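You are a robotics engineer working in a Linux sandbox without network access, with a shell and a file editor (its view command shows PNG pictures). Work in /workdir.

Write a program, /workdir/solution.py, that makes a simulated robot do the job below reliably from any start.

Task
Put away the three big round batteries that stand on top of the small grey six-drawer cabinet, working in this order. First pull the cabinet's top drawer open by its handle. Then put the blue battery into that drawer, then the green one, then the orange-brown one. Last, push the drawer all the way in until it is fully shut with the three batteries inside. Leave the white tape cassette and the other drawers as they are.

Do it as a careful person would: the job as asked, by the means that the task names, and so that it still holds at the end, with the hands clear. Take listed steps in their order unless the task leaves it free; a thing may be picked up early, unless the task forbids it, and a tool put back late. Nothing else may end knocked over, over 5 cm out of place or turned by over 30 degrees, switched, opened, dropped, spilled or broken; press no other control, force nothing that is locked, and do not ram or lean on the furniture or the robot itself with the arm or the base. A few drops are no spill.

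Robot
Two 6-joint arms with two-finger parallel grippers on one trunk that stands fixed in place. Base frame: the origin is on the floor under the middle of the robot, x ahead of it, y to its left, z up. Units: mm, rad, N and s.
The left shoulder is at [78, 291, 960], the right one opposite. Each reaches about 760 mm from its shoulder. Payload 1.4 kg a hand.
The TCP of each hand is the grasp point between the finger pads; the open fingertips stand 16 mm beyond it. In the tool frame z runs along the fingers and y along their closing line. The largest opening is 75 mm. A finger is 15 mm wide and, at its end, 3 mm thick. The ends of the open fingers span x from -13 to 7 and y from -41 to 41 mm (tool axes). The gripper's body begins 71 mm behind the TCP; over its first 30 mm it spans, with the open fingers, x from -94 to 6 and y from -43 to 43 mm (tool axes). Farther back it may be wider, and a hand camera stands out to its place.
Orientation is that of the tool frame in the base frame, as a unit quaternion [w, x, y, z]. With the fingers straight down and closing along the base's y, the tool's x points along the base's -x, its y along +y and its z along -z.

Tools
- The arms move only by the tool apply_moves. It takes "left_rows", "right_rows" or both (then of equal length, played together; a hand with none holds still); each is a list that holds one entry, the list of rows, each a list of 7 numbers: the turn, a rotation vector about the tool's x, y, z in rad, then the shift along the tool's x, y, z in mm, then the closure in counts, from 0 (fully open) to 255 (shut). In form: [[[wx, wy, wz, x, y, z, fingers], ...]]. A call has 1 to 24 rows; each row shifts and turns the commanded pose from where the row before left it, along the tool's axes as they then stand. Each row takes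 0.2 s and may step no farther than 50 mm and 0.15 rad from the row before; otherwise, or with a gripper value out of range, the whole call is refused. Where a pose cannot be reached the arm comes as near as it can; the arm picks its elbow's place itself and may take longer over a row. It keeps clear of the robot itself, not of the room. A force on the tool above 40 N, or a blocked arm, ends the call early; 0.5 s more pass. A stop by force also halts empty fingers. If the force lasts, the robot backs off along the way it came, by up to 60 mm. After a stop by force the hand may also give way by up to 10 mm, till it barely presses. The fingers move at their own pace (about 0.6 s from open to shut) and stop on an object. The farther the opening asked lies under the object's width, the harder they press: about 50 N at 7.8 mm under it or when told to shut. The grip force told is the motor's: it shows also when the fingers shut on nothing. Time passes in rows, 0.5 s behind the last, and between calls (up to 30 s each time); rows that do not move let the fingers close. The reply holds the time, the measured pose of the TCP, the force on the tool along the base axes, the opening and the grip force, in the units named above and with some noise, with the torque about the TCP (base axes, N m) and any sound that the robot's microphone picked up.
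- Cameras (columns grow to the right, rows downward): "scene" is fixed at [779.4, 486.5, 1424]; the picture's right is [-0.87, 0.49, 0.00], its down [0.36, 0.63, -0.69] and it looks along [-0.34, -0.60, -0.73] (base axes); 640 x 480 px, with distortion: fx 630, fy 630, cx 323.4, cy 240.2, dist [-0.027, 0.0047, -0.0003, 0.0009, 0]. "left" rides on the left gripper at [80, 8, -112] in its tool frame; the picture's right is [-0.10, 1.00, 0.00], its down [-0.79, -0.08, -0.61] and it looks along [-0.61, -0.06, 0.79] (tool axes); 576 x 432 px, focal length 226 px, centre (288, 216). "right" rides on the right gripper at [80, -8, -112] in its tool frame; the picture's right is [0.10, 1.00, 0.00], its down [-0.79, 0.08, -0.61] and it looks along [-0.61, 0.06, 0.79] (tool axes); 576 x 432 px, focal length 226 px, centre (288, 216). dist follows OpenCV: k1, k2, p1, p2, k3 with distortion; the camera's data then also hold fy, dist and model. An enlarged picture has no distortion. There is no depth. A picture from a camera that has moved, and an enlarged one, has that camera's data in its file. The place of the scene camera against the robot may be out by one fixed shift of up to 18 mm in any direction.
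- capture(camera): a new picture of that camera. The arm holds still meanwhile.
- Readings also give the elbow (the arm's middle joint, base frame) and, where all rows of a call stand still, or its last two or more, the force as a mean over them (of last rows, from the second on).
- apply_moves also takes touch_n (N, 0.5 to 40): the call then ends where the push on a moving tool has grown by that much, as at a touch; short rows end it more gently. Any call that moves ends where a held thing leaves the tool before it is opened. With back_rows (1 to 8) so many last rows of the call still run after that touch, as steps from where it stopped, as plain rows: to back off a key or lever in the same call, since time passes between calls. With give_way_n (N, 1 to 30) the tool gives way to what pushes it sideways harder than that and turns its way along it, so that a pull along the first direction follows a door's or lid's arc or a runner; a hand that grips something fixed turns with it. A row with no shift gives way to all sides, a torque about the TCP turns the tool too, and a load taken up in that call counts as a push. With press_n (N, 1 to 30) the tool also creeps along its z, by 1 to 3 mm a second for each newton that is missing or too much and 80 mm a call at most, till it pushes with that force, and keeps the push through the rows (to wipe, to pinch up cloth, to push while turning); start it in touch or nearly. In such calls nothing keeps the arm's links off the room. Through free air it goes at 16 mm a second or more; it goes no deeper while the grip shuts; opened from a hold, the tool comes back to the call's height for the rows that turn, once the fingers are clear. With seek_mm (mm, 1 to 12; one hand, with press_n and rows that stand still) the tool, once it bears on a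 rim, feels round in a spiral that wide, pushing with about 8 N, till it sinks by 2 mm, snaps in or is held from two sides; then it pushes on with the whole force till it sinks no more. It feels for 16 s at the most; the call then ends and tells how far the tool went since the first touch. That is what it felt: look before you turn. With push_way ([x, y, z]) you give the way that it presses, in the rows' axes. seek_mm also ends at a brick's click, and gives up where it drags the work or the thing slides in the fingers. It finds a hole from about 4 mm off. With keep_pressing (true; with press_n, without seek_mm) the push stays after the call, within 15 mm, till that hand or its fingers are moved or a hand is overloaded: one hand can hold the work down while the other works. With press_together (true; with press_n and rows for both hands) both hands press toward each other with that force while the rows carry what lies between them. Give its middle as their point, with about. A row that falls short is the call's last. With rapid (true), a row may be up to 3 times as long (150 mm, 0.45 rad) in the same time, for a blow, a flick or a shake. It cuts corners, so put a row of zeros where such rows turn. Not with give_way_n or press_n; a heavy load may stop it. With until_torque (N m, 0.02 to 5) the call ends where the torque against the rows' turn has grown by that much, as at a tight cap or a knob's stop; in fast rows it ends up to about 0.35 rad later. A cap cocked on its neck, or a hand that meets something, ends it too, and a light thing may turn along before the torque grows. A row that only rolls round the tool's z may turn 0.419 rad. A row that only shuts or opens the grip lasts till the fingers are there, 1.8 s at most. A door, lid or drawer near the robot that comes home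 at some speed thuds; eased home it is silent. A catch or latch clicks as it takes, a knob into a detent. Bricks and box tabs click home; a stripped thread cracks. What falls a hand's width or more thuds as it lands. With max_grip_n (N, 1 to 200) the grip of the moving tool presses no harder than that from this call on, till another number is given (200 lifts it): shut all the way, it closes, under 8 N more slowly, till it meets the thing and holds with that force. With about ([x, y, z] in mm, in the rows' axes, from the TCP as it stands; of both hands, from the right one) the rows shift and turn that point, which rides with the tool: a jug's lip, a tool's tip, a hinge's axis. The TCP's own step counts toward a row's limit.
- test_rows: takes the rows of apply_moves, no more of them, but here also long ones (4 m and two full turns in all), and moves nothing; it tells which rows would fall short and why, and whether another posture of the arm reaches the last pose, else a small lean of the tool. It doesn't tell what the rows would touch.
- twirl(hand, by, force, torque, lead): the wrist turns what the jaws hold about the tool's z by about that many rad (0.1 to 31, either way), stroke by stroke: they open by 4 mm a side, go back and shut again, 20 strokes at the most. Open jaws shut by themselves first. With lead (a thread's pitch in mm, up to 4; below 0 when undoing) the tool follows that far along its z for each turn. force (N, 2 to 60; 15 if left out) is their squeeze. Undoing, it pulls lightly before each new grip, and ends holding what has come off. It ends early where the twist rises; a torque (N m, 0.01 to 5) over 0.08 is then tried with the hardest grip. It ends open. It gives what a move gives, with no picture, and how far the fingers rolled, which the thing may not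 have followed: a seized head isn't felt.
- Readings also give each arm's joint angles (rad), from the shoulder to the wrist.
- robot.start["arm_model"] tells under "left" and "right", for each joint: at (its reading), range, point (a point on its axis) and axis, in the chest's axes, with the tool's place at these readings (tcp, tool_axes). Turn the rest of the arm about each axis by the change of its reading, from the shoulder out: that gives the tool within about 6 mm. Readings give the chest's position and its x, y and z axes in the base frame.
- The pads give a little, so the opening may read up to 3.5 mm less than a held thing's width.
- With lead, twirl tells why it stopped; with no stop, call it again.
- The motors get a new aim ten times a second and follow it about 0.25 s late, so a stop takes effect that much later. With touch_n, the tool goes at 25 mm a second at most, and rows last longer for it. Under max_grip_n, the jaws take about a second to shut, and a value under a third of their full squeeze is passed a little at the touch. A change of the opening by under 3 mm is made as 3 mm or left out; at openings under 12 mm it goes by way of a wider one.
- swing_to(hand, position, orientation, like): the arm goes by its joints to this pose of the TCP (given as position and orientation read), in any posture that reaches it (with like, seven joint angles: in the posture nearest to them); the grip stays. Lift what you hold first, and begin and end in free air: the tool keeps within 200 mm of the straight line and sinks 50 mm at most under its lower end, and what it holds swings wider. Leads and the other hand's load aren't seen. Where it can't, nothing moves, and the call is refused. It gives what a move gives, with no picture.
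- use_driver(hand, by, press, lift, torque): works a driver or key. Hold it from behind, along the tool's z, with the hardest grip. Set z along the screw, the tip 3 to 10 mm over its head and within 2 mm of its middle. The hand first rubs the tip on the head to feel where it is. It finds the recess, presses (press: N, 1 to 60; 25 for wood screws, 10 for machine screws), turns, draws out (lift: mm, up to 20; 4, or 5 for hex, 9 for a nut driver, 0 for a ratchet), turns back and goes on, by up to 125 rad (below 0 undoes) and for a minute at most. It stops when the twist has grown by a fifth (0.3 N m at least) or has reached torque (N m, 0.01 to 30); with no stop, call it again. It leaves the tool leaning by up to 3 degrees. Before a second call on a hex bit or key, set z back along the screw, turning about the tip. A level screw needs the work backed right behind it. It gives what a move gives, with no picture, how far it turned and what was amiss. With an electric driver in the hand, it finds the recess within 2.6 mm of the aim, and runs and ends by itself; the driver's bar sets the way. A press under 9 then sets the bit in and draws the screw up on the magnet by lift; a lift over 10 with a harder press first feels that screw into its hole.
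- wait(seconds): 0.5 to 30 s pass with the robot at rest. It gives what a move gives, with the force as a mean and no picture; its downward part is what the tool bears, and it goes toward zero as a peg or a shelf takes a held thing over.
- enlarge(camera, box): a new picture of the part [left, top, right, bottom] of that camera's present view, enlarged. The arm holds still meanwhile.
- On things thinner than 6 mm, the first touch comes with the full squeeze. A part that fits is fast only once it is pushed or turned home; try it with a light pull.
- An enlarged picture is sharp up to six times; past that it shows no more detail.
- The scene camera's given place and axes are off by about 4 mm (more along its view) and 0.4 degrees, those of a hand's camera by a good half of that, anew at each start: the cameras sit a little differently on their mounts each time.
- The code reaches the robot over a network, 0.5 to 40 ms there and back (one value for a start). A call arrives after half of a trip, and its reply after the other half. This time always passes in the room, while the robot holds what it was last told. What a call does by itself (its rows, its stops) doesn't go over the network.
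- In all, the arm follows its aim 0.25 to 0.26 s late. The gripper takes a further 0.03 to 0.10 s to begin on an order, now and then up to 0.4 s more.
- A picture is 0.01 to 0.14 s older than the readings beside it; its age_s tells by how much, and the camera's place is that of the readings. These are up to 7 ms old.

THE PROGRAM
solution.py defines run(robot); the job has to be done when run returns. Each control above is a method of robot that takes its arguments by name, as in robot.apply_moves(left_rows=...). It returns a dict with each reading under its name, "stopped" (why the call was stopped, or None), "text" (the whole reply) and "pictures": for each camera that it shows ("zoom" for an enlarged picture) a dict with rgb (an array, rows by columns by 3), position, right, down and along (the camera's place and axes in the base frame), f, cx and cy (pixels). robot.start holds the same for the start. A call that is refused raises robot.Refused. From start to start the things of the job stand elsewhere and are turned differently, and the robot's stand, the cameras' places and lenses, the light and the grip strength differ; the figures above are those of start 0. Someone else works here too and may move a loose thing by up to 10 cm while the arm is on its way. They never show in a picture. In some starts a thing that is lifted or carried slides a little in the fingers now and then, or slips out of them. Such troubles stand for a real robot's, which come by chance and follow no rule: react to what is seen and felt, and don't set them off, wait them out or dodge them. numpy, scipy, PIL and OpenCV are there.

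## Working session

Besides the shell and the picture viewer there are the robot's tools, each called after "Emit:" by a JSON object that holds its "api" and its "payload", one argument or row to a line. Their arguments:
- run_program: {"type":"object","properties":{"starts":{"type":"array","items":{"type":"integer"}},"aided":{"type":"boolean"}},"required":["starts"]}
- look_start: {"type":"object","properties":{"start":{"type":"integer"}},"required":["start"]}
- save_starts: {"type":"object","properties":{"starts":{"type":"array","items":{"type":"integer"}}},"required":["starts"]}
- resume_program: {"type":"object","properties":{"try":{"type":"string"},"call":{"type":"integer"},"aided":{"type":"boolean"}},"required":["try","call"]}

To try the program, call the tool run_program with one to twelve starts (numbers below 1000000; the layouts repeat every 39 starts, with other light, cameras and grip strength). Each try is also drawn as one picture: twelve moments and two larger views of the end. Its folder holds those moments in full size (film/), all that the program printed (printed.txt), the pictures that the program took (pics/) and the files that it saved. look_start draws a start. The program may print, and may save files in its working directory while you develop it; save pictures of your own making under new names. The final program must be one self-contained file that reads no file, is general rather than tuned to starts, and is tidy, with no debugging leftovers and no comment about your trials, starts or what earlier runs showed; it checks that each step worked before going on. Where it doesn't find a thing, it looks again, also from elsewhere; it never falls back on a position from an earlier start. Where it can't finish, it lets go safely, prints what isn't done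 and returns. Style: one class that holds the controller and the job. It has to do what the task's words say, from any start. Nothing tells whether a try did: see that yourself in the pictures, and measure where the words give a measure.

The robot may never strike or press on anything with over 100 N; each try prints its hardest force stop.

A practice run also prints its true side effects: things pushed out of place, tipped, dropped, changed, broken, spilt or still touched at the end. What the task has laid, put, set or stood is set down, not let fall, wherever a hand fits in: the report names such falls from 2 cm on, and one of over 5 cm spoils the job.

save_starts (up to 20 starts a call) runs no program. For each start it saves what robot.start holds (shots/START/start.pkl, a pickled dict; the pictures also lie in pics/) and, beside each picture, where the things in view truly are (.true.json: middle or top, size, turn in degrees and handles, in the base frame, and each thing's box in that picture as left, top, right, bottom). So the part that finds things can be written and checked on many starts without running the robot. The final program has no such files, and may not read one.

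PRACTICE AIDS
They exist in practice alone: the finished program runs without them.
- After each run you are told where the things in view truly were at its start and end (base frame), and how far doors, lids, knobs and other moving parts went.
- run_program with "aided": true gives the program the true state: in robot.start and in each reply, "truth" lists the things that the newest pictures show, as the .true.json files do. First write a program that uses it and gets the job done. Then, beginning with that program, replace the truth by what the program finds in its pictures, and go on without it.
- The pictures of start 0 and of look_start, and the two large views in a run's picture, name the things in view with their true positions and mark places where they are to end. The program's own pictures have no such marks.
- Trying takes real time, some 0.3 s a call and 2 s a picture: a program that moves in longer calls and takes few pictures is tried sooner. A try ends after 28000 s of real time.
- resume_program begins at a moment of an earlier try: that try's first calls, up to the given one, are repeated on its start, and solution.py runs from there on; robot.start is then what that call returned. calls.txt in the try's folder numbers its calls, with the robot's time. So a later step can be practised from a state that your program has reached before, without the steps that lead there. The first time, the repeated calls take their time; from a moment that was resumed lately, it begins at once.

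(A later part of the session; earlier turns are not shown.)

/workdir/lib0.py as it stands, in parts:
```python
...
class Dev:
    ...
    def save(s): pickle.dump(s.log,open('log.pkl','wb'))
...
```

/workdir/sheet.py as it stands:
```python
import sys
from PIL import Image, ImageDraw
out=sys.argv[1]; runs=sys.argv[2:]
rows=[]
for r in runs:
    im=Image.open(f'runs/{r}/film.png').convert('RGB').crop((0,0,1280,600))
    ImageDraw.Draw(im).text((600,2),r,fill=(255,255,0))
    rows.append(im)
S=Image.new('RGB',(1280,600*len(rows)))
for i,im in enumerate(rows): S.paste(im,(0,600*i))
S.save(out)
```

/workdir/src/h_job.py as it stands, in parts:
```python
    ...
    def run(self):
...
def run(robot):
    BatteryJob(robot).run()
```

View /workdir/v/s1.png

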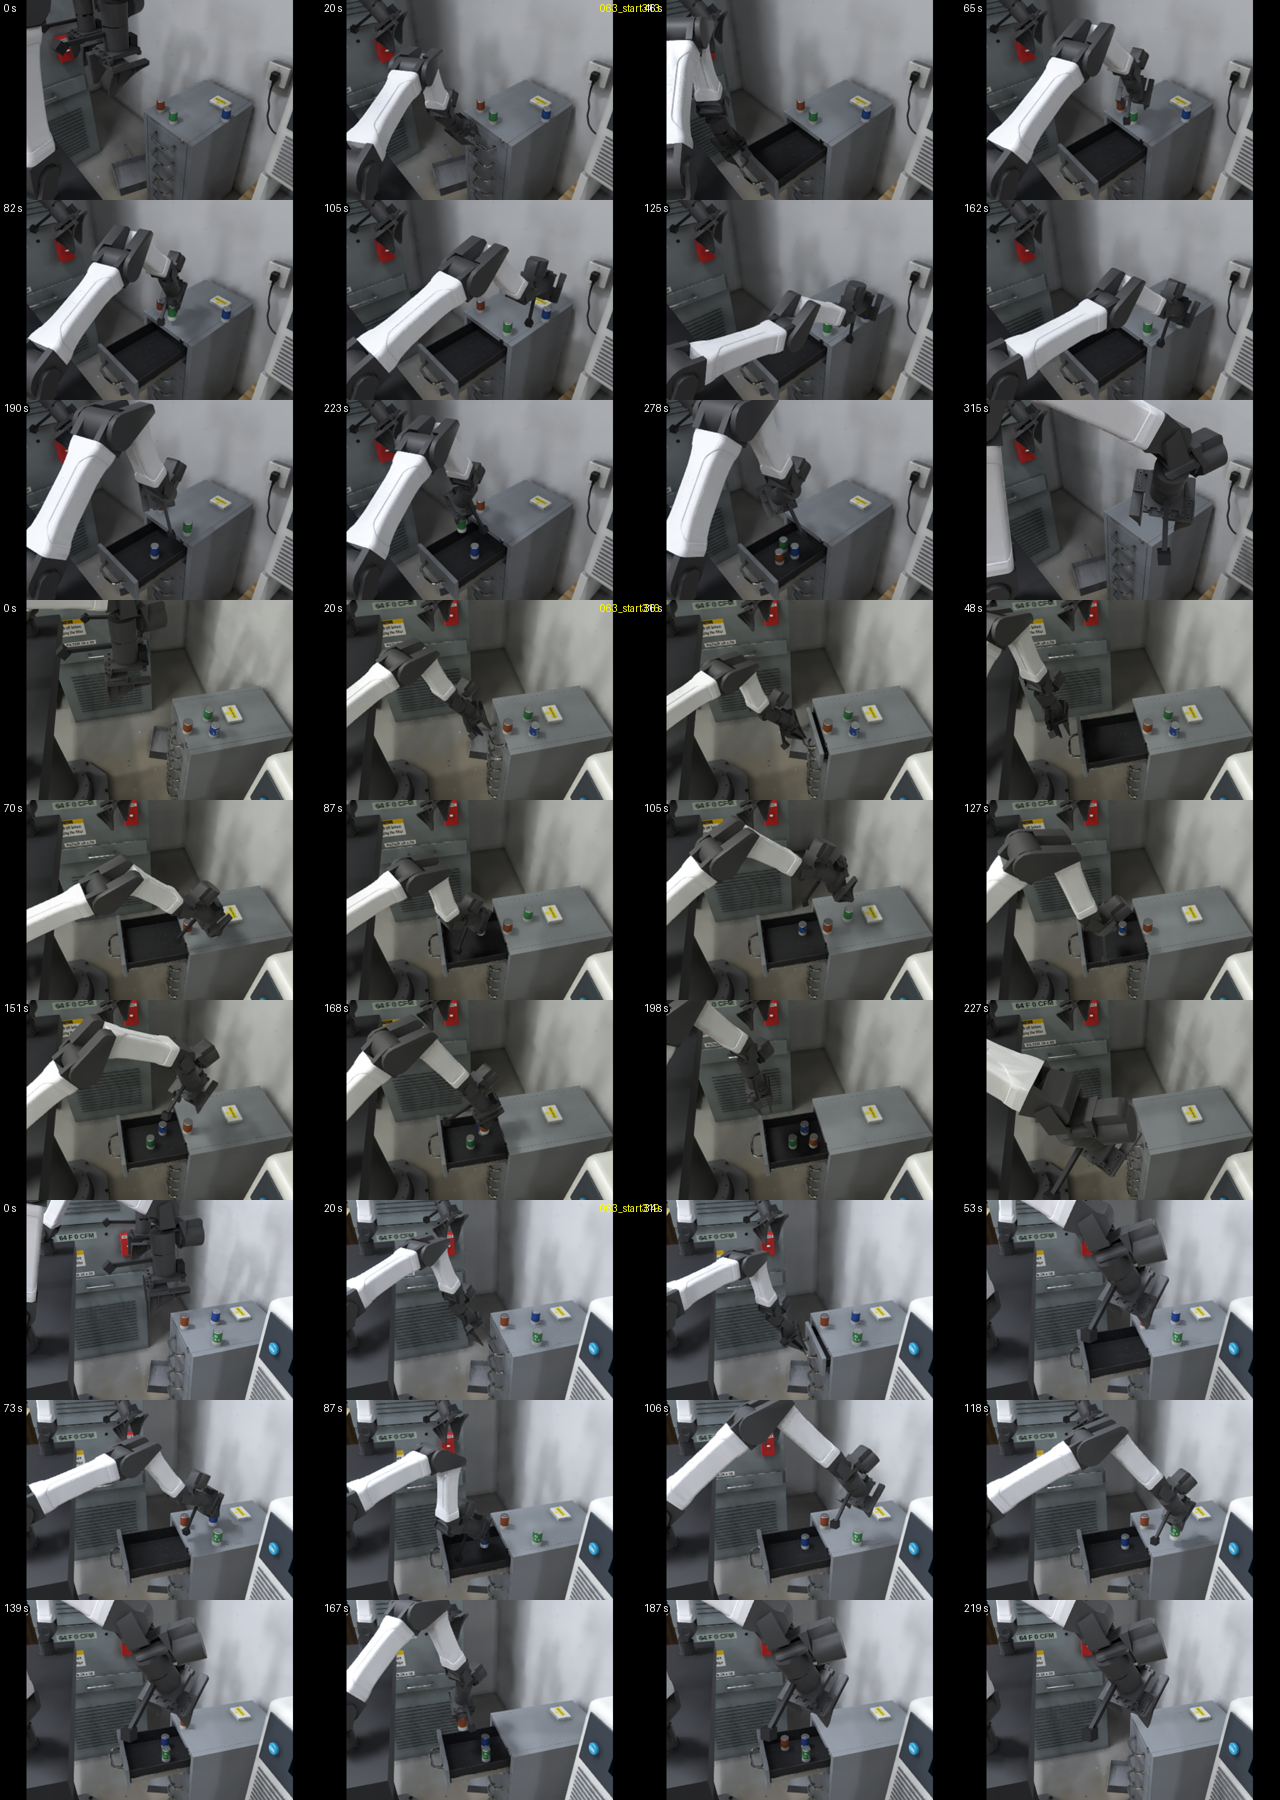

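View /workdir/v/s2.png

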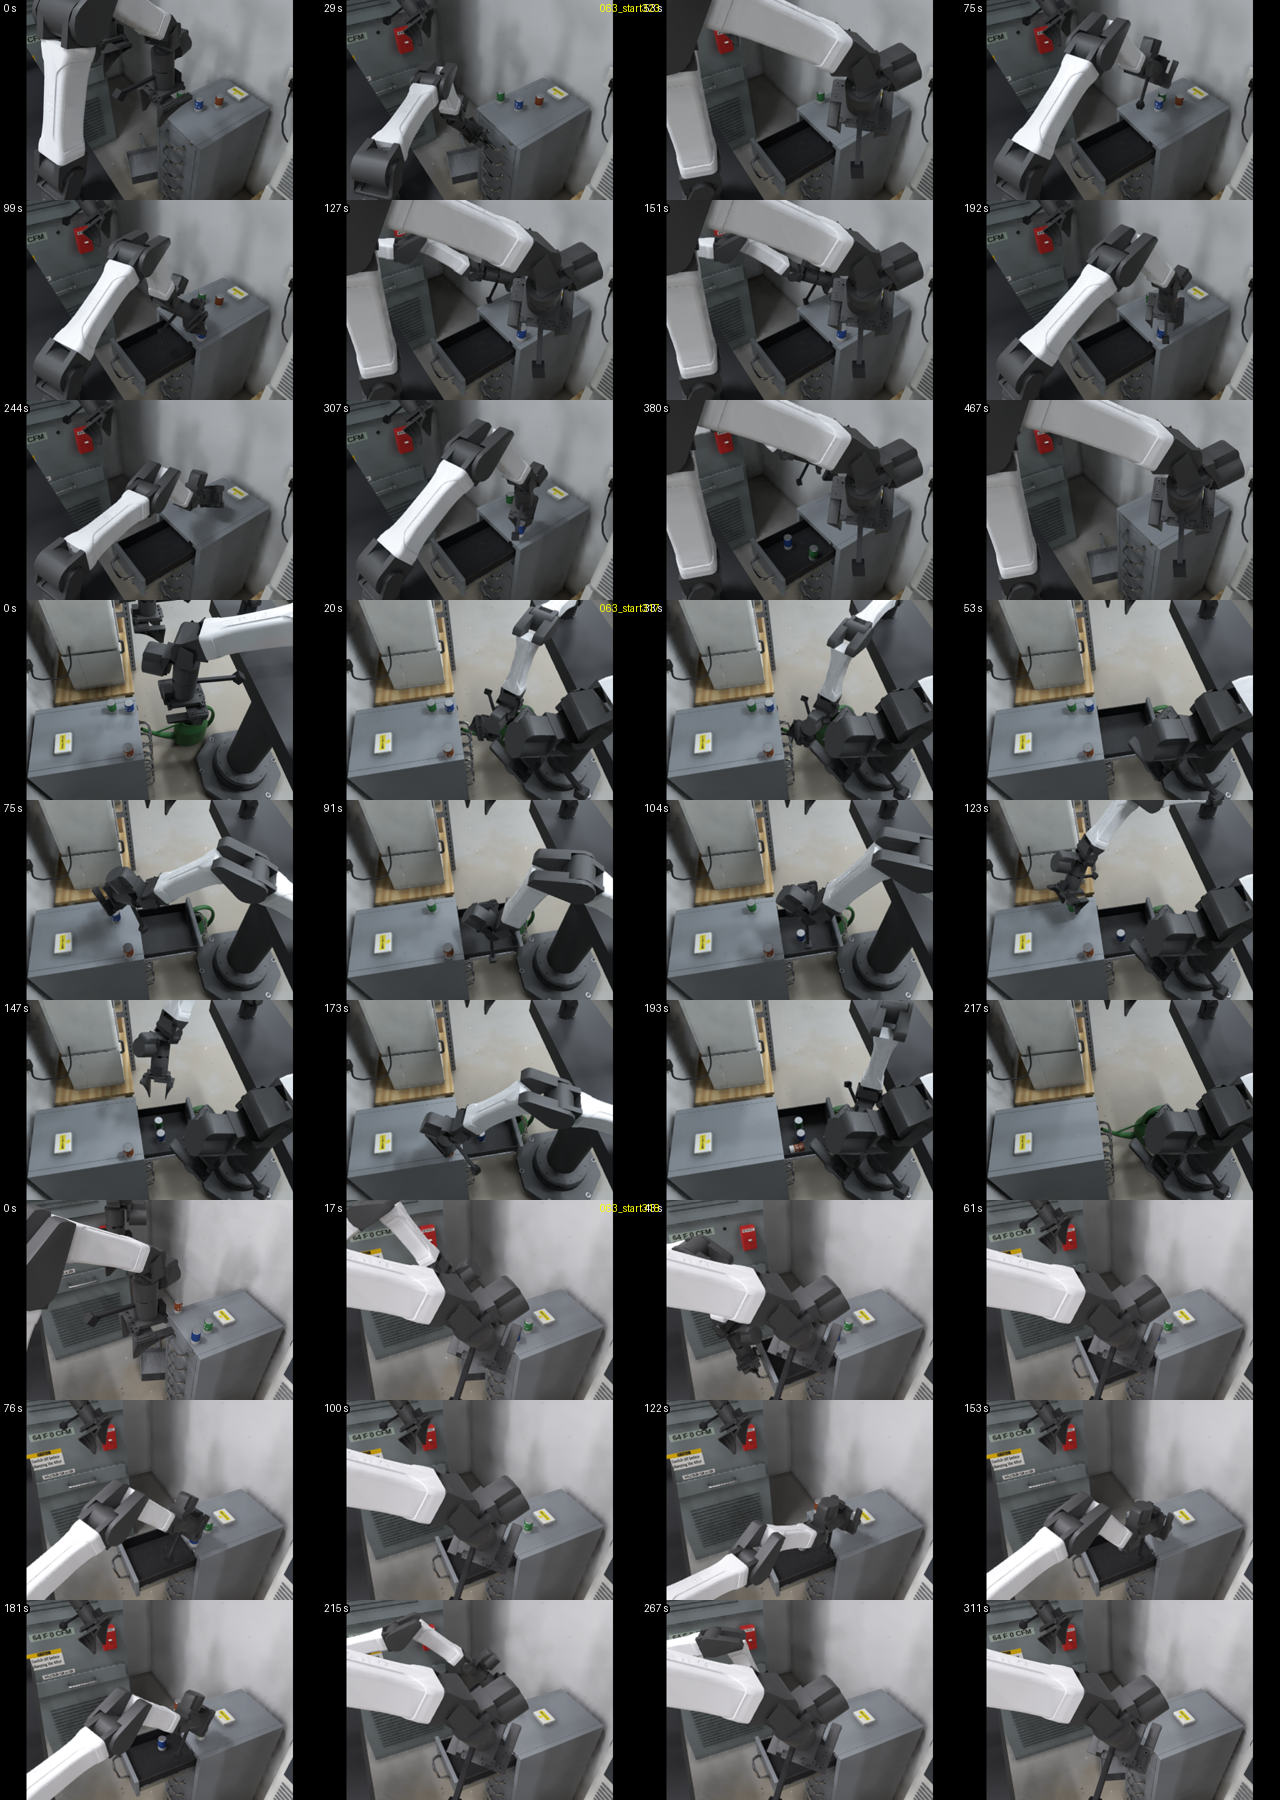

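```bash
cd /workdir && cat > lastlook.py <<'E'
"""The survey just before the drawer is shut (pictures 8..6 from the end), one row a run."""
import sys,glob
from PIL import Image, ImageDraw
out=sys.argv[1]; runs=sys.argv[2:]
W,H=400,300
S=Image.new('RGB',(3*W,H*len(runs)))
for i,r in enumerate(runs):
    p=sorted(glob.glob(f'runs/{r}/pics/*.png'))[-8:-5]
    for j,f in enumerate(p):
        im=Image.open(f).convert('RGB').resize((W,H),Image.LANCZOS)
        ImageDraw.Draw(im).text((2,2),r+' '+f.split('/')[-1],fill=(255,255,0))
        S.paste(im,(j*W,i*H))
S.save(out)
E
python3 lastlook.py v/l1.png 063_start323 063_start318
```

```text
(no output)
```

View /workdir/v/l1.png

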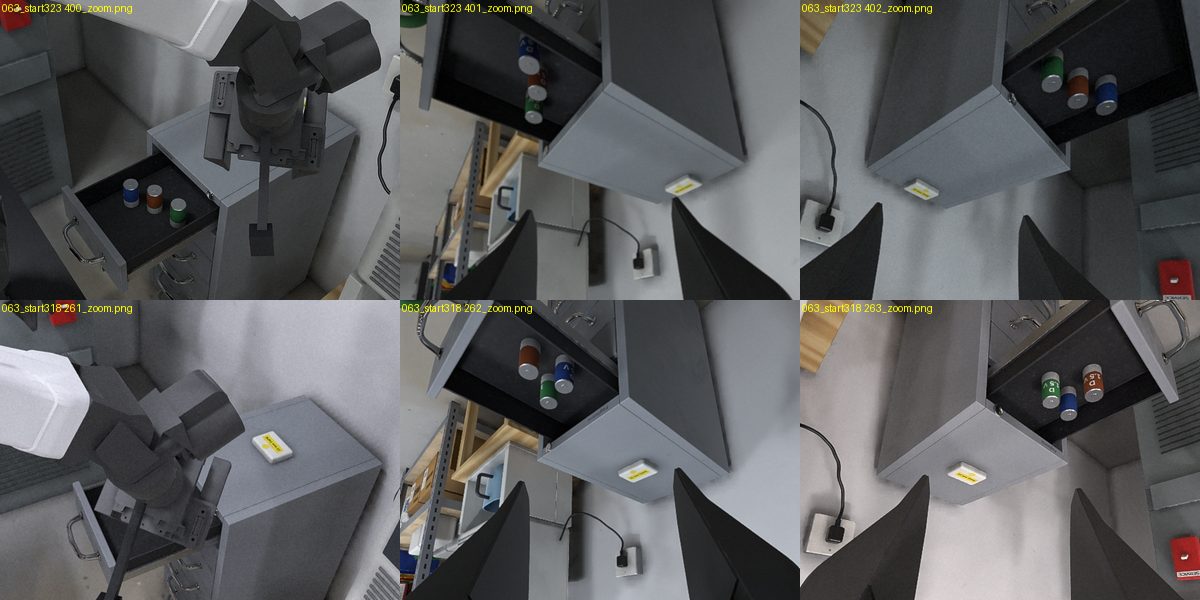

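Emit:
{"api": "run_program", "payload": {
  "starts": [324,325,326,327,328,329,330,331,332,333,334,335]
}}

```text
start 324: the program ran to its end; ended at 227 s after 169 calls; force stops 0; side effects: none; picture: runs/064_start324/film.png
truly, at the start (base frame, mm): top manuals cabinet drawer middle [578.0, 338.0, 537.0], slid to 0.0 (shut 0.0, open 315.0); d cell middle [663.0, 367.0, 650.0], turned 34.0 degrees; d cell middle [606.0, 523.0, 650.0], turned -116.0 degrees; d cell middle [555.0, 477.0, 650.0], turned -60.0 degrees
truly, at the end (base frame, mm): top manuals cabinet drawer middle [578.0, 338.0, 537.0], slid to 0.0 (shut 0.0, open 315.0); d cell middle [593.0, 385.0, 545.0], turned -6.0 degrees; d cell middle [635.0, 301.0, 545.0], turned -159.0 degrees; d cell middle [551.0, 344.0, 545.0], turned -9.0 degrees; new label tape cassette middle [668.0, 478.0, 630.0], turned 135.0 degrees
truly, parts that move: top manuals cabinet drawer slides from 0 (shut) to 315 (open) mm: 0 at the start, 0 to 239.5 on the way, 0 at the end; second manuals cabinet drawer slides from 0 (shut) to 315 (open) mm: 0 at the start, 0 to 0 on the way, 0 at the end; third manuals cabinet drawer slides from 0 (shut) to 315 (open) mm: 0 at the start, 0 to 0 on the way, 0 at the end; fourth manuals cabinet drawer slides from 0 (shut) to 315 (open) mm: 0 at the start, 0 to 0 on the way, 0 at the end; fifth manuals cabinet drawer slides from 0 (shut) to 315 (open) mm: 0 at the start, 0 to 0 on the way, 0 at the end; furnace service switch turns from 0 (shut) to 50 (open) degrees: 50 at the start, 50 to 50 on the way, 50 at the end; dehumidifier power button slides from 0 (shut) to 4 (open) mm: -0 at the start, -0 to -0 on the way, -0 at the end
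Done: open the top drawer.
Done: put the blue battery in.
Done: put the green battery in.
Done: put the orange-brown battery in.
Done: shut the drawer.

start 325: the program ran to its end; ended at 212 s after 173 calls; force stops 0; side effects: none; picture: runs/064_start325/film.png
truly, at the start (base frame, mm): top manuals cabinet drawer middle [648.0, -70.0, 537.0], slid to 0.0 (shut 0.0, open 315.0); d cell middle [583.0, -67.0, 650.0], turned 24.0 degrees; d cell middle [676.0, -18.0, 650.0], turned 117.0 degrees; d cell middle [605.0, 37.0, 650.0], turned 141.0 degrees; dehumidifier power button middle [562.0, -515.0, 920.0], slid to -0.0 (shut 0.0, open 4.0); furnace service switch middle [425.0, 498.0, 780.0], turned to 50.0 degrees (shut 0.0, open 50.0)
truly, at the end (base frame, mm): top manuals cabinet drawer middle [648.0, -70.0, 537.0], slid to 0.0 (shut 0.0, open 315.0); d cell middle [674.0, -23.0, 545.0], turned 65.0 degrees; d cell middle [677.0, -76.0, 545.0], turned 149.0 degrees; d cell middle [621.0, -43.0, 545.0], turned -180.0 degrees; dehumidifier power button middle [562.0, -515.0, 920.0], slid to -0.0 (shut 0.0, open 4.0); furnace service switch middle [425.0, 498.0, 780.0], turned to 50.0 degrees (shut 0.0, open 50.0); furnace burner door middle [248.0, 543.0, 1160.0], turned to 0.0 degrees (shut 0.0, open 100.0)
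truly, parts that move: top manuals cabinet drawer slides from 0 (shut) to 315 (open) mm: 0 at the start, 0 to 223.8 on the way, 0 at the end; dehumidifier power button slides from 0 (shut) to 4 (open) mm: -0 at the start, -0 to -0 on the way, -0 at the end; furnace service switch turns from 0 (shut) to 50 (open) degrees: 50 at the start, 50 to 50 on the way, 50 at the end; furnace burner door turns from 0 (shut) to 100 (open) degrees: 0 at the start, 0 to 0 on the way, 0 at the end; second manuals cabinet drawer slides from 0 (shut) to 315 (open) mm: 0 at the start, 0 to 0 on the way, 0 at the end; third manuals cabinet drawer slides from 0 (shut) to 315 (open) mm: 0 at the start, 0 to 0 on the way, 0 at the end; fourth manuals cabinet drawer slides from 0 (shut) to 315 (open) mm: 0 at the start, 0 to 0 on the way, 0 at the end; fifth manuals cabinet drawer slides from 0 (shut) to 315 (open) mm: 0 at the start, 0 to 0 on the way, 0 at the end
Done: open the top drawer.
Done: put the blue battery in.
Done: put the green battery in.
Done: put the orange-brown battery in.
Done: shut the drawer.

start 326: the program ran to its end; ended at 223 s after 180 calls; force stops 0; side effects: none; picture: runs/064_start326/film.png
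truly, at the start (base frame, mm): top manuals cabinet drawer middle [698.0, -20.0, 537.0], slid to 0.0 (shut 0.0, open 315.0); d cell middle [656.0, 47.0, 650.0], turned 128.0 degrees; d cell middle [685.0, -100.0, 650.0], turned 28.0 degrees; d cell middle [612.0, -48.0, 650.0], turned 149.0 degrees; dehumidifier power button middle [612.0, -465.0, 920.0], slid to -0.0 (shut 0.0, open 4.0); furnace service switch middle [475.0, 548.0, 780.0], turned to 50.0 degrees (shut 0.0, open 50.0)
truly, at the end (base frame, mm): top manuals cabinet drawer middle [698.0, -20.0, 537.0], slid to 0.0 (shut 0.0, open 315.0); d cell middle [753.0, 5.0, 545.0], turned 80.0 degrees; d cell middle [737.0, -44.0, 545.0], turned 106.0 degrees; d cell middle [691.0, -42.0, 545.0], turned 104.0 degrees; dehumidifier power button middle [612.0, -465.0, 920.0], slid to -0.0 (shut 0.0, open 4.0); furnace service switch middle [475.0, 548.0, 780.0], turned to 50.0 degrees (shut 0.0, open 50.0); furnace burner door middle [298.0, 593.0, 1160.0], turned to 0.0 degrees (shut 0.0, open 100.0); humidity dial middle [605.0, -670.0, 912.0], turned to 70.0 degrees (shut 0.0, open 140.0)
truly, parts that move: top manuals cabinet drawer slides from 0 (shut) to 315 (open) mm: 0 at the start, 0 to 239 on the way, 0 at the end; dehumidifier power button slides from 0 (shut) to 4 (open) mm: -0 at the start, -0 to -0 on the way, -0 at the end; furnace service switch turns from 0 (shut) to 50 (open) degrees: 50 at the start, 50 to 50 on the way, 50 at the end; furnace burner door turns from 0 (shut) to 100 (open) degrees: 0 at the start, 0 to 0 on the way, 0 at the end; second manuals cabinet drawer slides from 0 (shut) to 315 (open) mm: 0 at the start, 0 to 0 on the way, 0 at the end; third manuals cabinet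 drawer slides from 0 (shut) to 315 (open) mm: 0 at the start, 0 to 0 on the way, 0 at the end; fourth manuals cabinet drawer slides from 0 (shut) to 315 (open) mm: 0 at the start, 0 to 0 on the way, 0 at the end; fifth manuals cabinet drawer slides from 0 (shut) to 315 (open) mm: 0 at the start, 0 to 0 on the way, 0 at the end
Done: open the top drawer.
Done: put the blue battery in.
Done: put the green battery in.
Done: put the orange-brown battery in.
Done: shut the drawer.

start 327: the program ran to its end; ended at 222 s after 175 calls; force stops 0; side effects: none; picture: runs/064_start327/film.png
truly, at the start (base frame, mm): top manuals cabinet drawer middle [543.0, 444.0, 537.0], slid to 0.0 (shut 0.0, open 315.0); d cell middle [650.0, 426.0, 650.0], turned -42.0 degrees; d cell middle [519.0, 539.0, 650.0], turned 63.0 degrees; d cell middle [501.0, 400.0, 650.0], turned -3.0 degrees; furnace service switch middle [-16.0, 688.0, 780.0], turned to 50.0 degrees (shut 0.0, open 50.0)
truly, at the end (base frame, mm): top manuals cabinet drawer middle [543.0, 444.0, 537.0], slid to 0.0 (shut 0.0, open 315.0); d cell middle [544.0, 511.0, 545.0], turned -66.0 degrees; d cell middle [615.0, 436.0, 545.0], turned 21.0 degrees; d cell middle [560.0, 418.0, 545.0], turned -10.0 degrees; furnace service switch middle [-16.0, 688.0, 780.0], turned to 50.0 degrees (shut 0.0, open 50.0)
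truly, parts that move: top manuals cabinet drawer slides from 0 (shut) to 315 (open) mm: 0 at the start, 0 to 245.1 on the way, 0 at the end; furnace service switch turns from 0 (shut) to 50 (open) degrees: 50 at the start, 50 to 50 on the way, 50 at the end; second manuals cabinet drawer slides from 0 (shut) to 315 (open) mm: 0 at the start, 0 to 0 on the way, 0 at the end; third manuals cabinet drawer slides from 0 (shut) to 315 (open) mm: 0 at the start, 0 to 0 on the way, 0 at the end; fourth manuals cabinet drawer slides from 0 (shut) to 315 (open) mm: 0 at the start, 0 to 0 on the way, 0 at the end; fifth manuals cabinet drawer slides from 0 (shut) to 315 (open) mm: 0 at the start, 0 to 0 on the way, 0 at the end; dehumidifier power button slides from 0 (shut) to 4 (open) mm: -0 at the start, -0 to -0 on the way, -0 at the end
Done: open the top drawer.
Done: put the blue battery in.
Done: put the green battery in.
Done: put the orange-brown battery in.
Done: shut the drawer.

start 328: the program ran to its end; ended at 491 s after 399 calls; force stops 0; side effects: none; picture: runs/064_start328/film.png
truly, at the start (base frame, mm): top manuals cabinet drawer middle [648.0, -170.0, 537.0], slid to 0.0 (shut 0.0, open 315.0); d cell middle [716.0, -147.0, 650.0], turned 177.0 degrees; d cell middle [783.0, -166.0, 650.0], turned 167.0 degrees; d cell middle [770.0, -97.0, 650.0], turned 155.0 degrees; furnace service switch middle [425.0, 398.0, 780.0], turned to 50.0 degrees (shut 0.0, open 50.0); dehumidifier power button middle [562.0, -615.0, 920.0], slid to -0.0 (shut 0.0, open 4.0)
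truly, at the end (base frame, mm): top manuals cabinet drawer middle [648.0, -170.0, 537.0], slid to 0.0 (shut 0.0, open 315.0); d cell middle [604.0, -127.0, 545.0], turned 53.0 degrees; dehumidifier power button middle [562.0, -615.0, 920.0], slid to -0.0 (shut 0.0, open 4.0); furnace service switch middle [425.0, 398.0, 780.0], turned to 50.0 degrees (shut 0.0, open 50.0); furnace burner door middle [248.0, 443.0, 1160.0], turned to 0.0 degrees (shut 0.0, open 100.0)
truly, parts that move: top manuals cabinet drawer slides from 0 (shut) to 315 (open) mm: 0 at the start, 0 to 219.8 on the way, 0 at the end; furnace service switch turns from 0 (shut) to 50 (open) degrees: 50 at the start, 50 to 50 on the way, 50 at the end; dehumidifier power button slides from 0 (shut) to 4 (open) mm: -0 at the start, -0 to -0 on the way, -0 at the end; furnace burner door turns from 0 (shut) to 100 (open) degrees: 0 at the start, 0 to 0 on the way, 0 at the end; second manuals cabinet drawer slides from 0 (shut) to 315 (open) mm: 0 at the start, 0 to 0 on the way, 0 at the end; third manuals cabinet drawer slides from 0 (shut) to 315 (open) mm: 0 at the start, 0 to 0 on the way, 0 at the end; fourth manuals cabinet drawer slides from 0 (shut) to 315 (open) mm: 0 at the start, 0 to 0 on the way, 0 at the end; fifth manuals cabinet drawer slides from 0 (shut) to 315 (open) mm: 0 at the start, 0 to 0 on the way, 0 at the end
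Done: open the top drawer.
Done: put the blue battery in.
Done: put the green battery in.
Done: put the orange-brown battery in.
Done: shut the drawer.

start 329: the program ran to its end; ended at 241 s after 188 calls; force stops 0; side effects: none; picture: runs/064_start329/film.png
truly, at the start (base frame, mm): top manuals cabinet drawer middle [698.0, -20.0, 537.0], slid to 0.0 (shut 0.0, open 315.0); d cell middle [609.0, -74.0, 650.0], turned -66.0 degrees; d cell middle [732.0, -100.0, 650.0], turned 74.0 degrees; d cell middle [624.0, 51.0, 650.0], turned 23.0 degrees
truly, at the end (base frame, mm): top manuals cabinet drawer middle [698.0, -20.0, 537.0], slid to 0.0 (shut 0.0, open 315.0); d cell middle [726.0, -60.0, 545.0], turned -4.0 degrees; d cell middle [777.0, 28.0, 545.0], turned 93.0 degrees; d cell middle [706.0, 11.0, 545.0], turned -28.0 degrees; furnace burner door middle [298.0, 593.0, 1160.0], turned to 0.0 degrees (shut 0.0, open 100.0)
truly, parts that move: top manuals cabinet drawer slides from 0 (shut) to 315 (open) mm: 0 at the start, 0 to 240.9 on the way, 0 at the end; furnace service switch turns from 0 (shut) to 50 (open) degrees: 50 at the start, 50 to 50 on the way, 50 at the end; second manuals cabinet drawer slides from 0 (shut) to 315 (open) mm: 0 at the start, 0 to 0 on the way, 0 at the end; third manuals cabinet drawer slides from 0 (shut) to 315 (open) mm: 0 at the start, 0 to 0 on the way, 0 at the end; furnace burner door turns from 0 (shut) to 100 (open) degrees: 0 at the start, 0 to 0 on the way, 0 at the end; fourth manuals cabinet drawer slides from 0 (shut) to 315 (open) mm: 0 at the start, 0 to 0 on the way, 0 at the end; fifth manuals cabinet drawer slides from 0 (shut) to 315 (open) mm: 0 at the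 start, 0 to 0 on the way, 0 at the end; dehumidifier power button slides from 0 (shut) to 4 (open) mm: -0 at the start, -0 to -0 on the way, -0 at the end
Done: open the top drawer.
Done: put the blue battery in.
Done: put the green battery in.
Done: put the orange-brown battery in.
Done: shut the drawer.

start 330: the program ran to its end; ended at 240 s after 199 calls; force stops 0; side effects: none; picture: runs/064_start330/film.png
truly, at the start (base frame, mm): top manuals cabinet drawer middle [598.0, -120.0, 537.0], slid to 0.0 (shut 0.0, open 315.0); d cell middle [592.0, -79.0, 650.0], turned 54.0 degrees; d cell middle [707.0, 2.0, 650.0], turned -141.0 degrees; d cell middle [563.0, 5.0, 650.0], turned -93.0 degrees; dehumidifier power button middle [512.0, -565.0, 920.0], slid to -0.0 (shut 0.0, open 4.0); furnace service switch middle [375.0, 448.0, 780.0], turned to 50.0 degrees (shut 0.0, open 50.0)
truly, at the end (base frame, mm): top manuals cabinet drawer middle [598.0, -120.0, 537.0], slid to 0.0 (shut 0.0, open 315.0); d cell middle [593.0, -159.0, 545.0], turned 8.0 degrees; d cell middle [586.0, -97.0, 545.0], turned 170.0 degrees; dehumidifier power button middle [512.0, -565.0, 920.0], slid to -0.0 (shut 0.0, open 4.0); humidity dial middle [505.0, -770.0, 912.0], turned to 70.0 degrees (shut 0.0, open 140.0); furnace burner door middle [198.0, 493.0, 1160.0], turned to 0.0 degrees (shut 0.0, open 100.0)
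truly, parts that move: top manuals cabinet drawer slides from 0 (shut) to 315 (open) mm: 0 at the start, 0 to 174.5 on the way, 0 at the end; dehumidifier power button slides from 0 (shut) to 4 (open) mm: -0 at the start, -0 to -0 on the way, -0 at the end; furnace service switch turns from 0 (shut) to 50 (open) degrees: 50 at the start, 50 to 50 on the way, 50 at the end; furnace burner door turns from 0 (shut) to 100 (open) degrees: 0 at the start, 0 to 0 on the way, 0 at the end; second manuals cabinet drawer slides from 0 (shut) to 315 (open) mm: 0 at the start, 0 to 0 on the way, 0 at the end; third manuals cabinet drawer slides from 0 (shut) to 315 (open) mm: 0 at the start, 0 to 0 on the way, 0 at the end; fourth manuals cabinet drawer slides from 0 (shut) to 315 (open) mm: 0 at the start, 0 to 0 on the way, 0 at the end; fifth manuals cabinet drawer slides from 0 (shut) to 315 (open) mm: 0 at the start, 0 to 0 on the way, 0 at the end
Done: open the top drawer.
Done: put the blue battery in.
Done: put the green battery in.
Done: put the orange-brown battery in.
Done: shut the drawer.

start 331: the program ran to its end; ended at 482 s after 382 calls; force stops 0; side effects: none; picture: runs/064_start331/film.png
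truly, at the start (base frame, mm): top manuals cabinet drawer middle [698.0, -20.0, 537.0], slid to 0.0 (shut 0.0, open 315.0); d cell middle [757.0, -75.0, 650.0], turned -73.0 degrees; d cell middle [664.0, -126.0, 650.0], turned -136.0 degrees; d cell middle [662.0, -45.0, 650.0], turned -52.0 degrees; dehumidifier power button middle [612.0, -465.0, 920.0], slid to -0.0 (shut 0.0, open 4.0)
truly, at the end (base frame, mm): top manuals cabinet drawer middle [698.0, -20.0, 537.0], slid to 0.0 (shut 0.0, open 315.0); d cell middle [777.0, -68.0, 545.0], turned -61.0 degrees; d cell middle [706.0, -59.0, 545.0], turned -126.0 degrees; d cell middle [776.0, 19.0, 545.0], turned -1.0 degrees; dehumidifier power button middle [612.0, -465.0, 920.0], slid to -0.0 (shut 0.0, open 4.0); furnace service switch middle [475.0, 548.0, 780.0], turned to 50.0 degrees (shut 0.0, open 50.0); humidity dial middle [605.0, -670.0, 912.0], turned to 70.0 degrees (shut 0.0, open 140.0); furnace burner door middle [298.0, 593.0, 1160.0], turned to 0.0 degrees (shut 0.0, open 100.0)
truly, parts that move: top manuals cabinet drawer slides from 0 (shut) to 315 (open) mm: 0 at the start, 0 to 245.4 on the way, 0 at the end; dehumidifier power button slides from 0 (shut) to 4 (open) mm: -0 at the start, -0 to -0 on the way, -0 at the end; furnace burner door turns from 0 (shut) to 100 (open) degrees: 0 at the start, 0 to 0 on the way, 0 at the end; second manuals cabinet drawer slides from 0 (shut) to 315 (open) mm: 0 at the start, 0 to 0 on the way, 0 at the end; third manuals cabinet drawer slides from 0 (shut) to 315 (open) mm: 0 at the start, 0 to 0 on the way, 0 at the end; fourth manuals cabinet drawer slides from 0 (shut) to 315 (open) mm: 0 at the start, 0 to 0 on the way, 0 at the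 end; fifth manuals cabinet drawer slides from 0 (shut) to 315 (open) mm: 0 at the start, 0 to 0 on the way, 0 at the end; furnace service switch turns from 0 (shut) to 50 (open) degrees: 50 at the start, 50 to 50 on the way, 50 at the end
Done: open the top drawer.
Done: put the blue battery in.
Done: put the green battery in.
Done: put the orange-brown battery in.
Done: shut the drawer.

start 332: the program ran to its end; ended at 263 s after 215 calls; force stops 0; side effects: none; picture: runs/064_start332/film.png
truly, at the start (base frame, mm): top manuals cabinet drawer middle [648.0, -70.0, 537.0], slid to 0.0 (shut 0.0, open 315.0); d cell middle [671.0, -103.0, 650.0], turned 98.0 degrees; d cell middle [721.0, -44.0, 650.0], turned 35.0 degrees; d cell middle [594.0, -40.0, 650.0], turned -30.0 degrees; furnace service switch middle [425.0, 498.0, 780.0], turned to 50.0 degrees (shut 0.0, open 50.0)
truly, at the end (base frame, mm): top manuals cabinet drawer middle [648.0, -70.0, 537.0], slid to 0.0 (shut 0.0, open 315.0); d cell middle [697.0, -22.0, 545.0], turned 48.0 degrees; d cell middle [623.0, -25.0, 545.0], turned 21.0 degrees; furnace service switch middle [425.0, 498.0, 780.0], turned to 50.0 degrees (shut 0.0, open 50.0); furnace burner door middle [248.0, 543.0, 1160.0], turned to 0.0 degrees (shut 0.0, open 100.0)
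truly, parts that move: top manuals cabinet drawer slides from 0 (shut) to 315 (open) mm: 0 at the start, 0 to 216.1 on the way, 0 at the end; furnace service switch turns from 0 (shut) to 50 (open) degrees: 50 at the start, 50 to 50 on the way, 50 at the end; furnace burner door turns from 0 (shut) to 100 (open) degrees: 0 at the start, 0 to 0 on the way, 0 at the end; second manuals cabinet drawer slides from 0 (shut) to 315 (open) mm: 0 at the start, 0 to 0 on the way, 0 at the end; third manuals cabinet drawer slides from 0 (shut) to 315 (open) mm: 0 at the start, 0 to 0 on the way, 0 at the end; fourth manuals cabinet drawer slides from 0 (shut) to 315 (open) mm: 0 at the start, 0 to 0 on the way, 0 at the end; fifth manuals cabinet drawer slides from 0 (shut) to 315 (open) mm: 0 at the start, 0 to 0 on the way, 0 at the end
Done: open the top drawer.
Done: put the blue battery in.
Done: put the green battery in.
Done: put the orange-brown battery in.
Done: shut the drawer.

start 333: the program ran to its end; ended at 216 s after 169 calls; force stops 0; side effects: none; picture: runs/064_start333/film.png
truly, at the start (base frame, mm): top manuals cabinet drawer middle [698.0, -20.0, 537.0], slid to 0.0 (shut 0.0, open 315.0); d cell middle [647.0, -122.0, 650.0], turned -38.0 degrees; d cell middle [655.0, -34.0, 650.0], turned 165.0 degrees; d cell middle [727.0, 96.0, 650.0], turned 65.0 degrees
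truly, at the end (base frame, mm): top manuals cabinet drawer middle [698.0, -20.0, 537.0], slid to 0.0 (shut 0.0, open 315.0); d cell middle [744.0, -57.0, 545.0], turned 11.0 degrees; d cell middle [775.0, 27.0, 545.0], turned -180.0 degrees; d cell middle [687.0, 4.0, 545.0], turned -5.0 degrees; furnace burner door middle [298.0, 593.0, 1160.0], turned to 0.0 degrees (shut 0.0, open 100.0)
truly, parts that move: top manuals cabinet drawer slides from 0 (shut) to 315 (open) mm: 0 at the start, 0 to 243.1 on the way, 0 at the end; furnace service switch turns from 0 (shut) to 50 (open) degrees: 50 at the start, 50 to 50 on the way, 50 at the end; furnace burner door turns from 0 (shut) to 100 (open) degrees: 0 at the start, 0 to 0 on the way, 0 at the end; second manuals cabinet drawer slides from 0 (shut) to 315 (open) mm: 0 at the start, 0 to 0 on the way, 0 at the end; third manuals cabinet drawer slides from 0 (shut) to 315 (open) mm: 0 at the start, 0 to 0 on the way, 0 at the end; fourth manuals cabinet drawer slides from 0 (shut) to 315 (open) mm: 0 at the start, 0 to 0 on the way, 0 at the end; fifth manuals cabinet drawer slides from 0 (shut) to 315 (open) mm: 0 at the start, 0 to 0 on the way, 0 at the end
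Done: open the top drawer.
Done: put the blue battery in.
Done: put the green battery in.
Done: put the orange-brown battery in.
Done: shut the drawer.

start 334: the program ran to its end; ended at 228 s after 185 calls; force stops 0; side effects: none; picture: runs/064_start334/film.png
truly, at the start (base frame, mm): top manuals cabinet drawer middle [648.0, -20.0, 537.0], slid to 0.0 (shut 0.0, open 315.0); d cell middle [559.0, -60.0, 650.0], turned 110.0 degrees; d cell middle [732.0, -142.0, 650.0], turned 28.0 degrees; d cell middle [655.0, -39.0, 650.0], turned 114.0 degrees; dehumidifier power button middle [562.0, -465.0, 920.0], slid to -0.0 (shut 0.0, open 4.0)
truly, at the end (base frame, mm): top manuals cabinet drawer middle [648.0, -20.0, 537.0], slid to 0.0 (shut 0.0, open 315.0); d cell middle [673.0, 41.0, 545.0], turned 158.0 degrees; d cell middle [670.0, -46.0, 545.0], turned 102.0 degrees; d cell middle [629.0, 22.0, 545.0], turned 98.0 degrees; dehumidifier power button middle [562.0, -465.0, 920.0], slid to -0.0 (shut 0.0, open 4.0); furnace service switch middle [425.0, 548.0, 780.0], turned to 50.0 degrees (shut 0.0, open 50.0); furnace burner door middle [248.0, 593.0, 1160.0], turned to 0.0 degrees (shut 0.0, open 100.0)
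truly, parts that move: top manuals cabinet drawer slides from 0 (shut) to 315 (open) mm: 0 at the start, 0 to 217.1 on the way, 0 at the end; dehumidifier power button slides from 0 (shut) to 4 (open) mm: -0 at the start, -0 to -0 on the way, -0 at the end; furnace burner door turns from 0 (shut) to 100 (open) degrees: 0 at the start, 0 to 0 on the way, 0 at the end; second manuals cabinet drawer slides from 0 (shut) to 315 (open) mm: 0 at the start, 0 to 0 on the way, 0 at the end; third manuals cabinet drawer slides from 0 (shut) to 315 (open) mm: 0 at the start, 0 to 0 on the way, 0 at the end; fourth manuals cabinet drawer slides from 0 (shut) to 315 (open) mm: 0 at the start, 0 to 0 on the way, 0 at the end; fifth manuals cabinet drawer slides from 0 (shut) to 315 (open) mm: 0 at the start, 0 to 0 on the way, 0 at the end; furnace service switch turns from 0 (shut) to 50 (open) degrees: 50 at the start, 50 to 50 on the way, 50 at the end
Done: open the top drawer.
Done: put the blue battery in.
Done: put the green battery in.
Done: put the orange-brown battery in.
Done: shut the drawer.

start 335: the program ran to its end; ended at 355 s after 293 calls; force stops 1, the hardest at 40 N; side effects: none; picture: runs/064_start335/film.png
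truly, at the start (base frame, mm): top manuals cabinet drawer middle [648.0, -20.0, 537.0], slid to 0.0 (shut 0.0, open 315.0); d cell middle [705.0, -108.0, 650.0], turned 66.0 degrees; d cell middle [629.0, -57.0, 650.0], turned 39.0 degrees; d cell middle [721.0, 73.0, 650.0], turned -125.0 degrees; dehumidifier power button middle [562.0, -465.0, 920.0], slid to -0.0 (shut 0.0, open 4.0)
truly, at the end (base frame, mm): top manuals cabinet drawer middle [648.0, -20.0, 537.0], slid to 0.0 (shut 0.0, open 315.0); d cell middle [606.0, -46.0, 545.0], turned 176.0 degrees; dehumidifier power button middle [562.0, -465.0, 920.0], slid to -0.0 (shut 0.0, open 4.0); humidity dial middle [555.0, -670.0, 912.0], turned to 70.0 degrees (shut 0.0, open 140.0); furnace burner door middle [248.0, 593.0, 1160.0], turned to 0.0 degrees (shut 0.0, open 100.0)
truly, parts that move: top manuals cabinet drawer slides from 0 (shut) to 315 (open) mm: 0 at the start, 0 to 204.9 on the way, 0 at the end; dehumidifier power button slides from 0 (shut) to 4 (open) mm: -0 at the start, -0 to -0 on the way, -0 at the end; furnace service switch turns from 0 (shut) to 50 (open) degrees: 50 at the start, 50 to 50 on the way, 50 at the end; furnace burner door turns from 0 (shut) to 100 (open) degrees: 0 at the start, 0 to 0 on the way, 0 at the end; second manuals cabinet drawer slides from 0 (shut) to 315 (open) mm: 0 at the start, 0 to 0 on the way, 0 at the end; third manuals cabinet drawer slides from 0 (shut) to 315 (open) mm: 0 at the start, 0 to 0 on the way, 0 at the end; fourth manuals cabinet drawer slides from 0 (shut) to 315 (open) mm: 0 at the start, 0 to 0 on the way, 0 at the end; fifth manuals cabinet drawer slides from 0 (shut) to 315 (open) mm: 0 at the start, 0 to 0 on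 the way, 0 at the end
Done: open the top drawer.
Done: put the blue battery in.
Done: put the green battery in.
Done: put the orange-brown battery in.
Done: shut the drawer.
```

```bash
cd /workdir && md5sum solution.py runs/064_start335/solution.py && python3 lastlook.py v/l1.png 064_start328 064_start330 064_start332 064_start335 && python3 sheet.py v/s1.png 064_start328 064_start331 064_start335; grep -v -E '^[0-9]+ [0-9.]+ s [a-z_]+$' runs/064_start335/calls.txt | head; tail -45 runs/064_start335/calls.txt | tr '\n' ';'; ls runs/064_start335/film
```

```text
87e139e5d1ed665f60dce2489bbfc122  solution.py
87e139e5d1ed665f60dce2489bbfc122  runs/064_start335/solution.py
249 296.6 s apply_moves;250 298.7 s apply_moves;251 298.7 s enlarge;252 298.8 s test_rows;253 302.5 s apply_moves;254 302.5 s capture;255 302.7 s enlarge;256 304.1 s apply_moves;257 305.4 s apply_moves;258 306.7 s apply_moves;259 309.4 s apply_moves;260 309.4 s enlarge;261 310.8 s apply_moves;262 312.6 s apply_moves;263 313.9 s apply_moves;264 315.2 s apply_moves;265 316.7 s apply_moves;266 319.4 s apply_moves;267 319.5 s test_rows;268 322.4 s apply_moves;269 322.4 s enlarge;270 322.6 s enlarge;271 322.9 s enlarge;272 325.1 s test_rows;273 325.1 s test_rows;274 325.2 s test_rows;275 328.3 s apply_moves;276 328.3 s capture;277 330.8 s apply_moves;278 330.8 s capture;279 332.5 s apply_moves;280 334.2 s apply_moves;281 335.8 s apply_moves;282 341.1 s apply_moves;283 342.6 s apply_moves;284 343.9 s apply_moves;285 345.4 s apply_moves;286 347.4 s apply_moves;287 349.1 s apply_moves;288 351.0 s apply_moves;289 351.0 s test_rows;290 354.1 s apply_moves;291 354.1 s enlarge;292 354.4 s enlarge;293 354.7 s enlarge;00_0s.png
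01_26s.png
02_49s.png
03_67s.png
04_94s.png
05_112s.png
06_144s.png
07_170s.png
08_212s.png
09_248s.png
10_311s.png
11_355s.png
```

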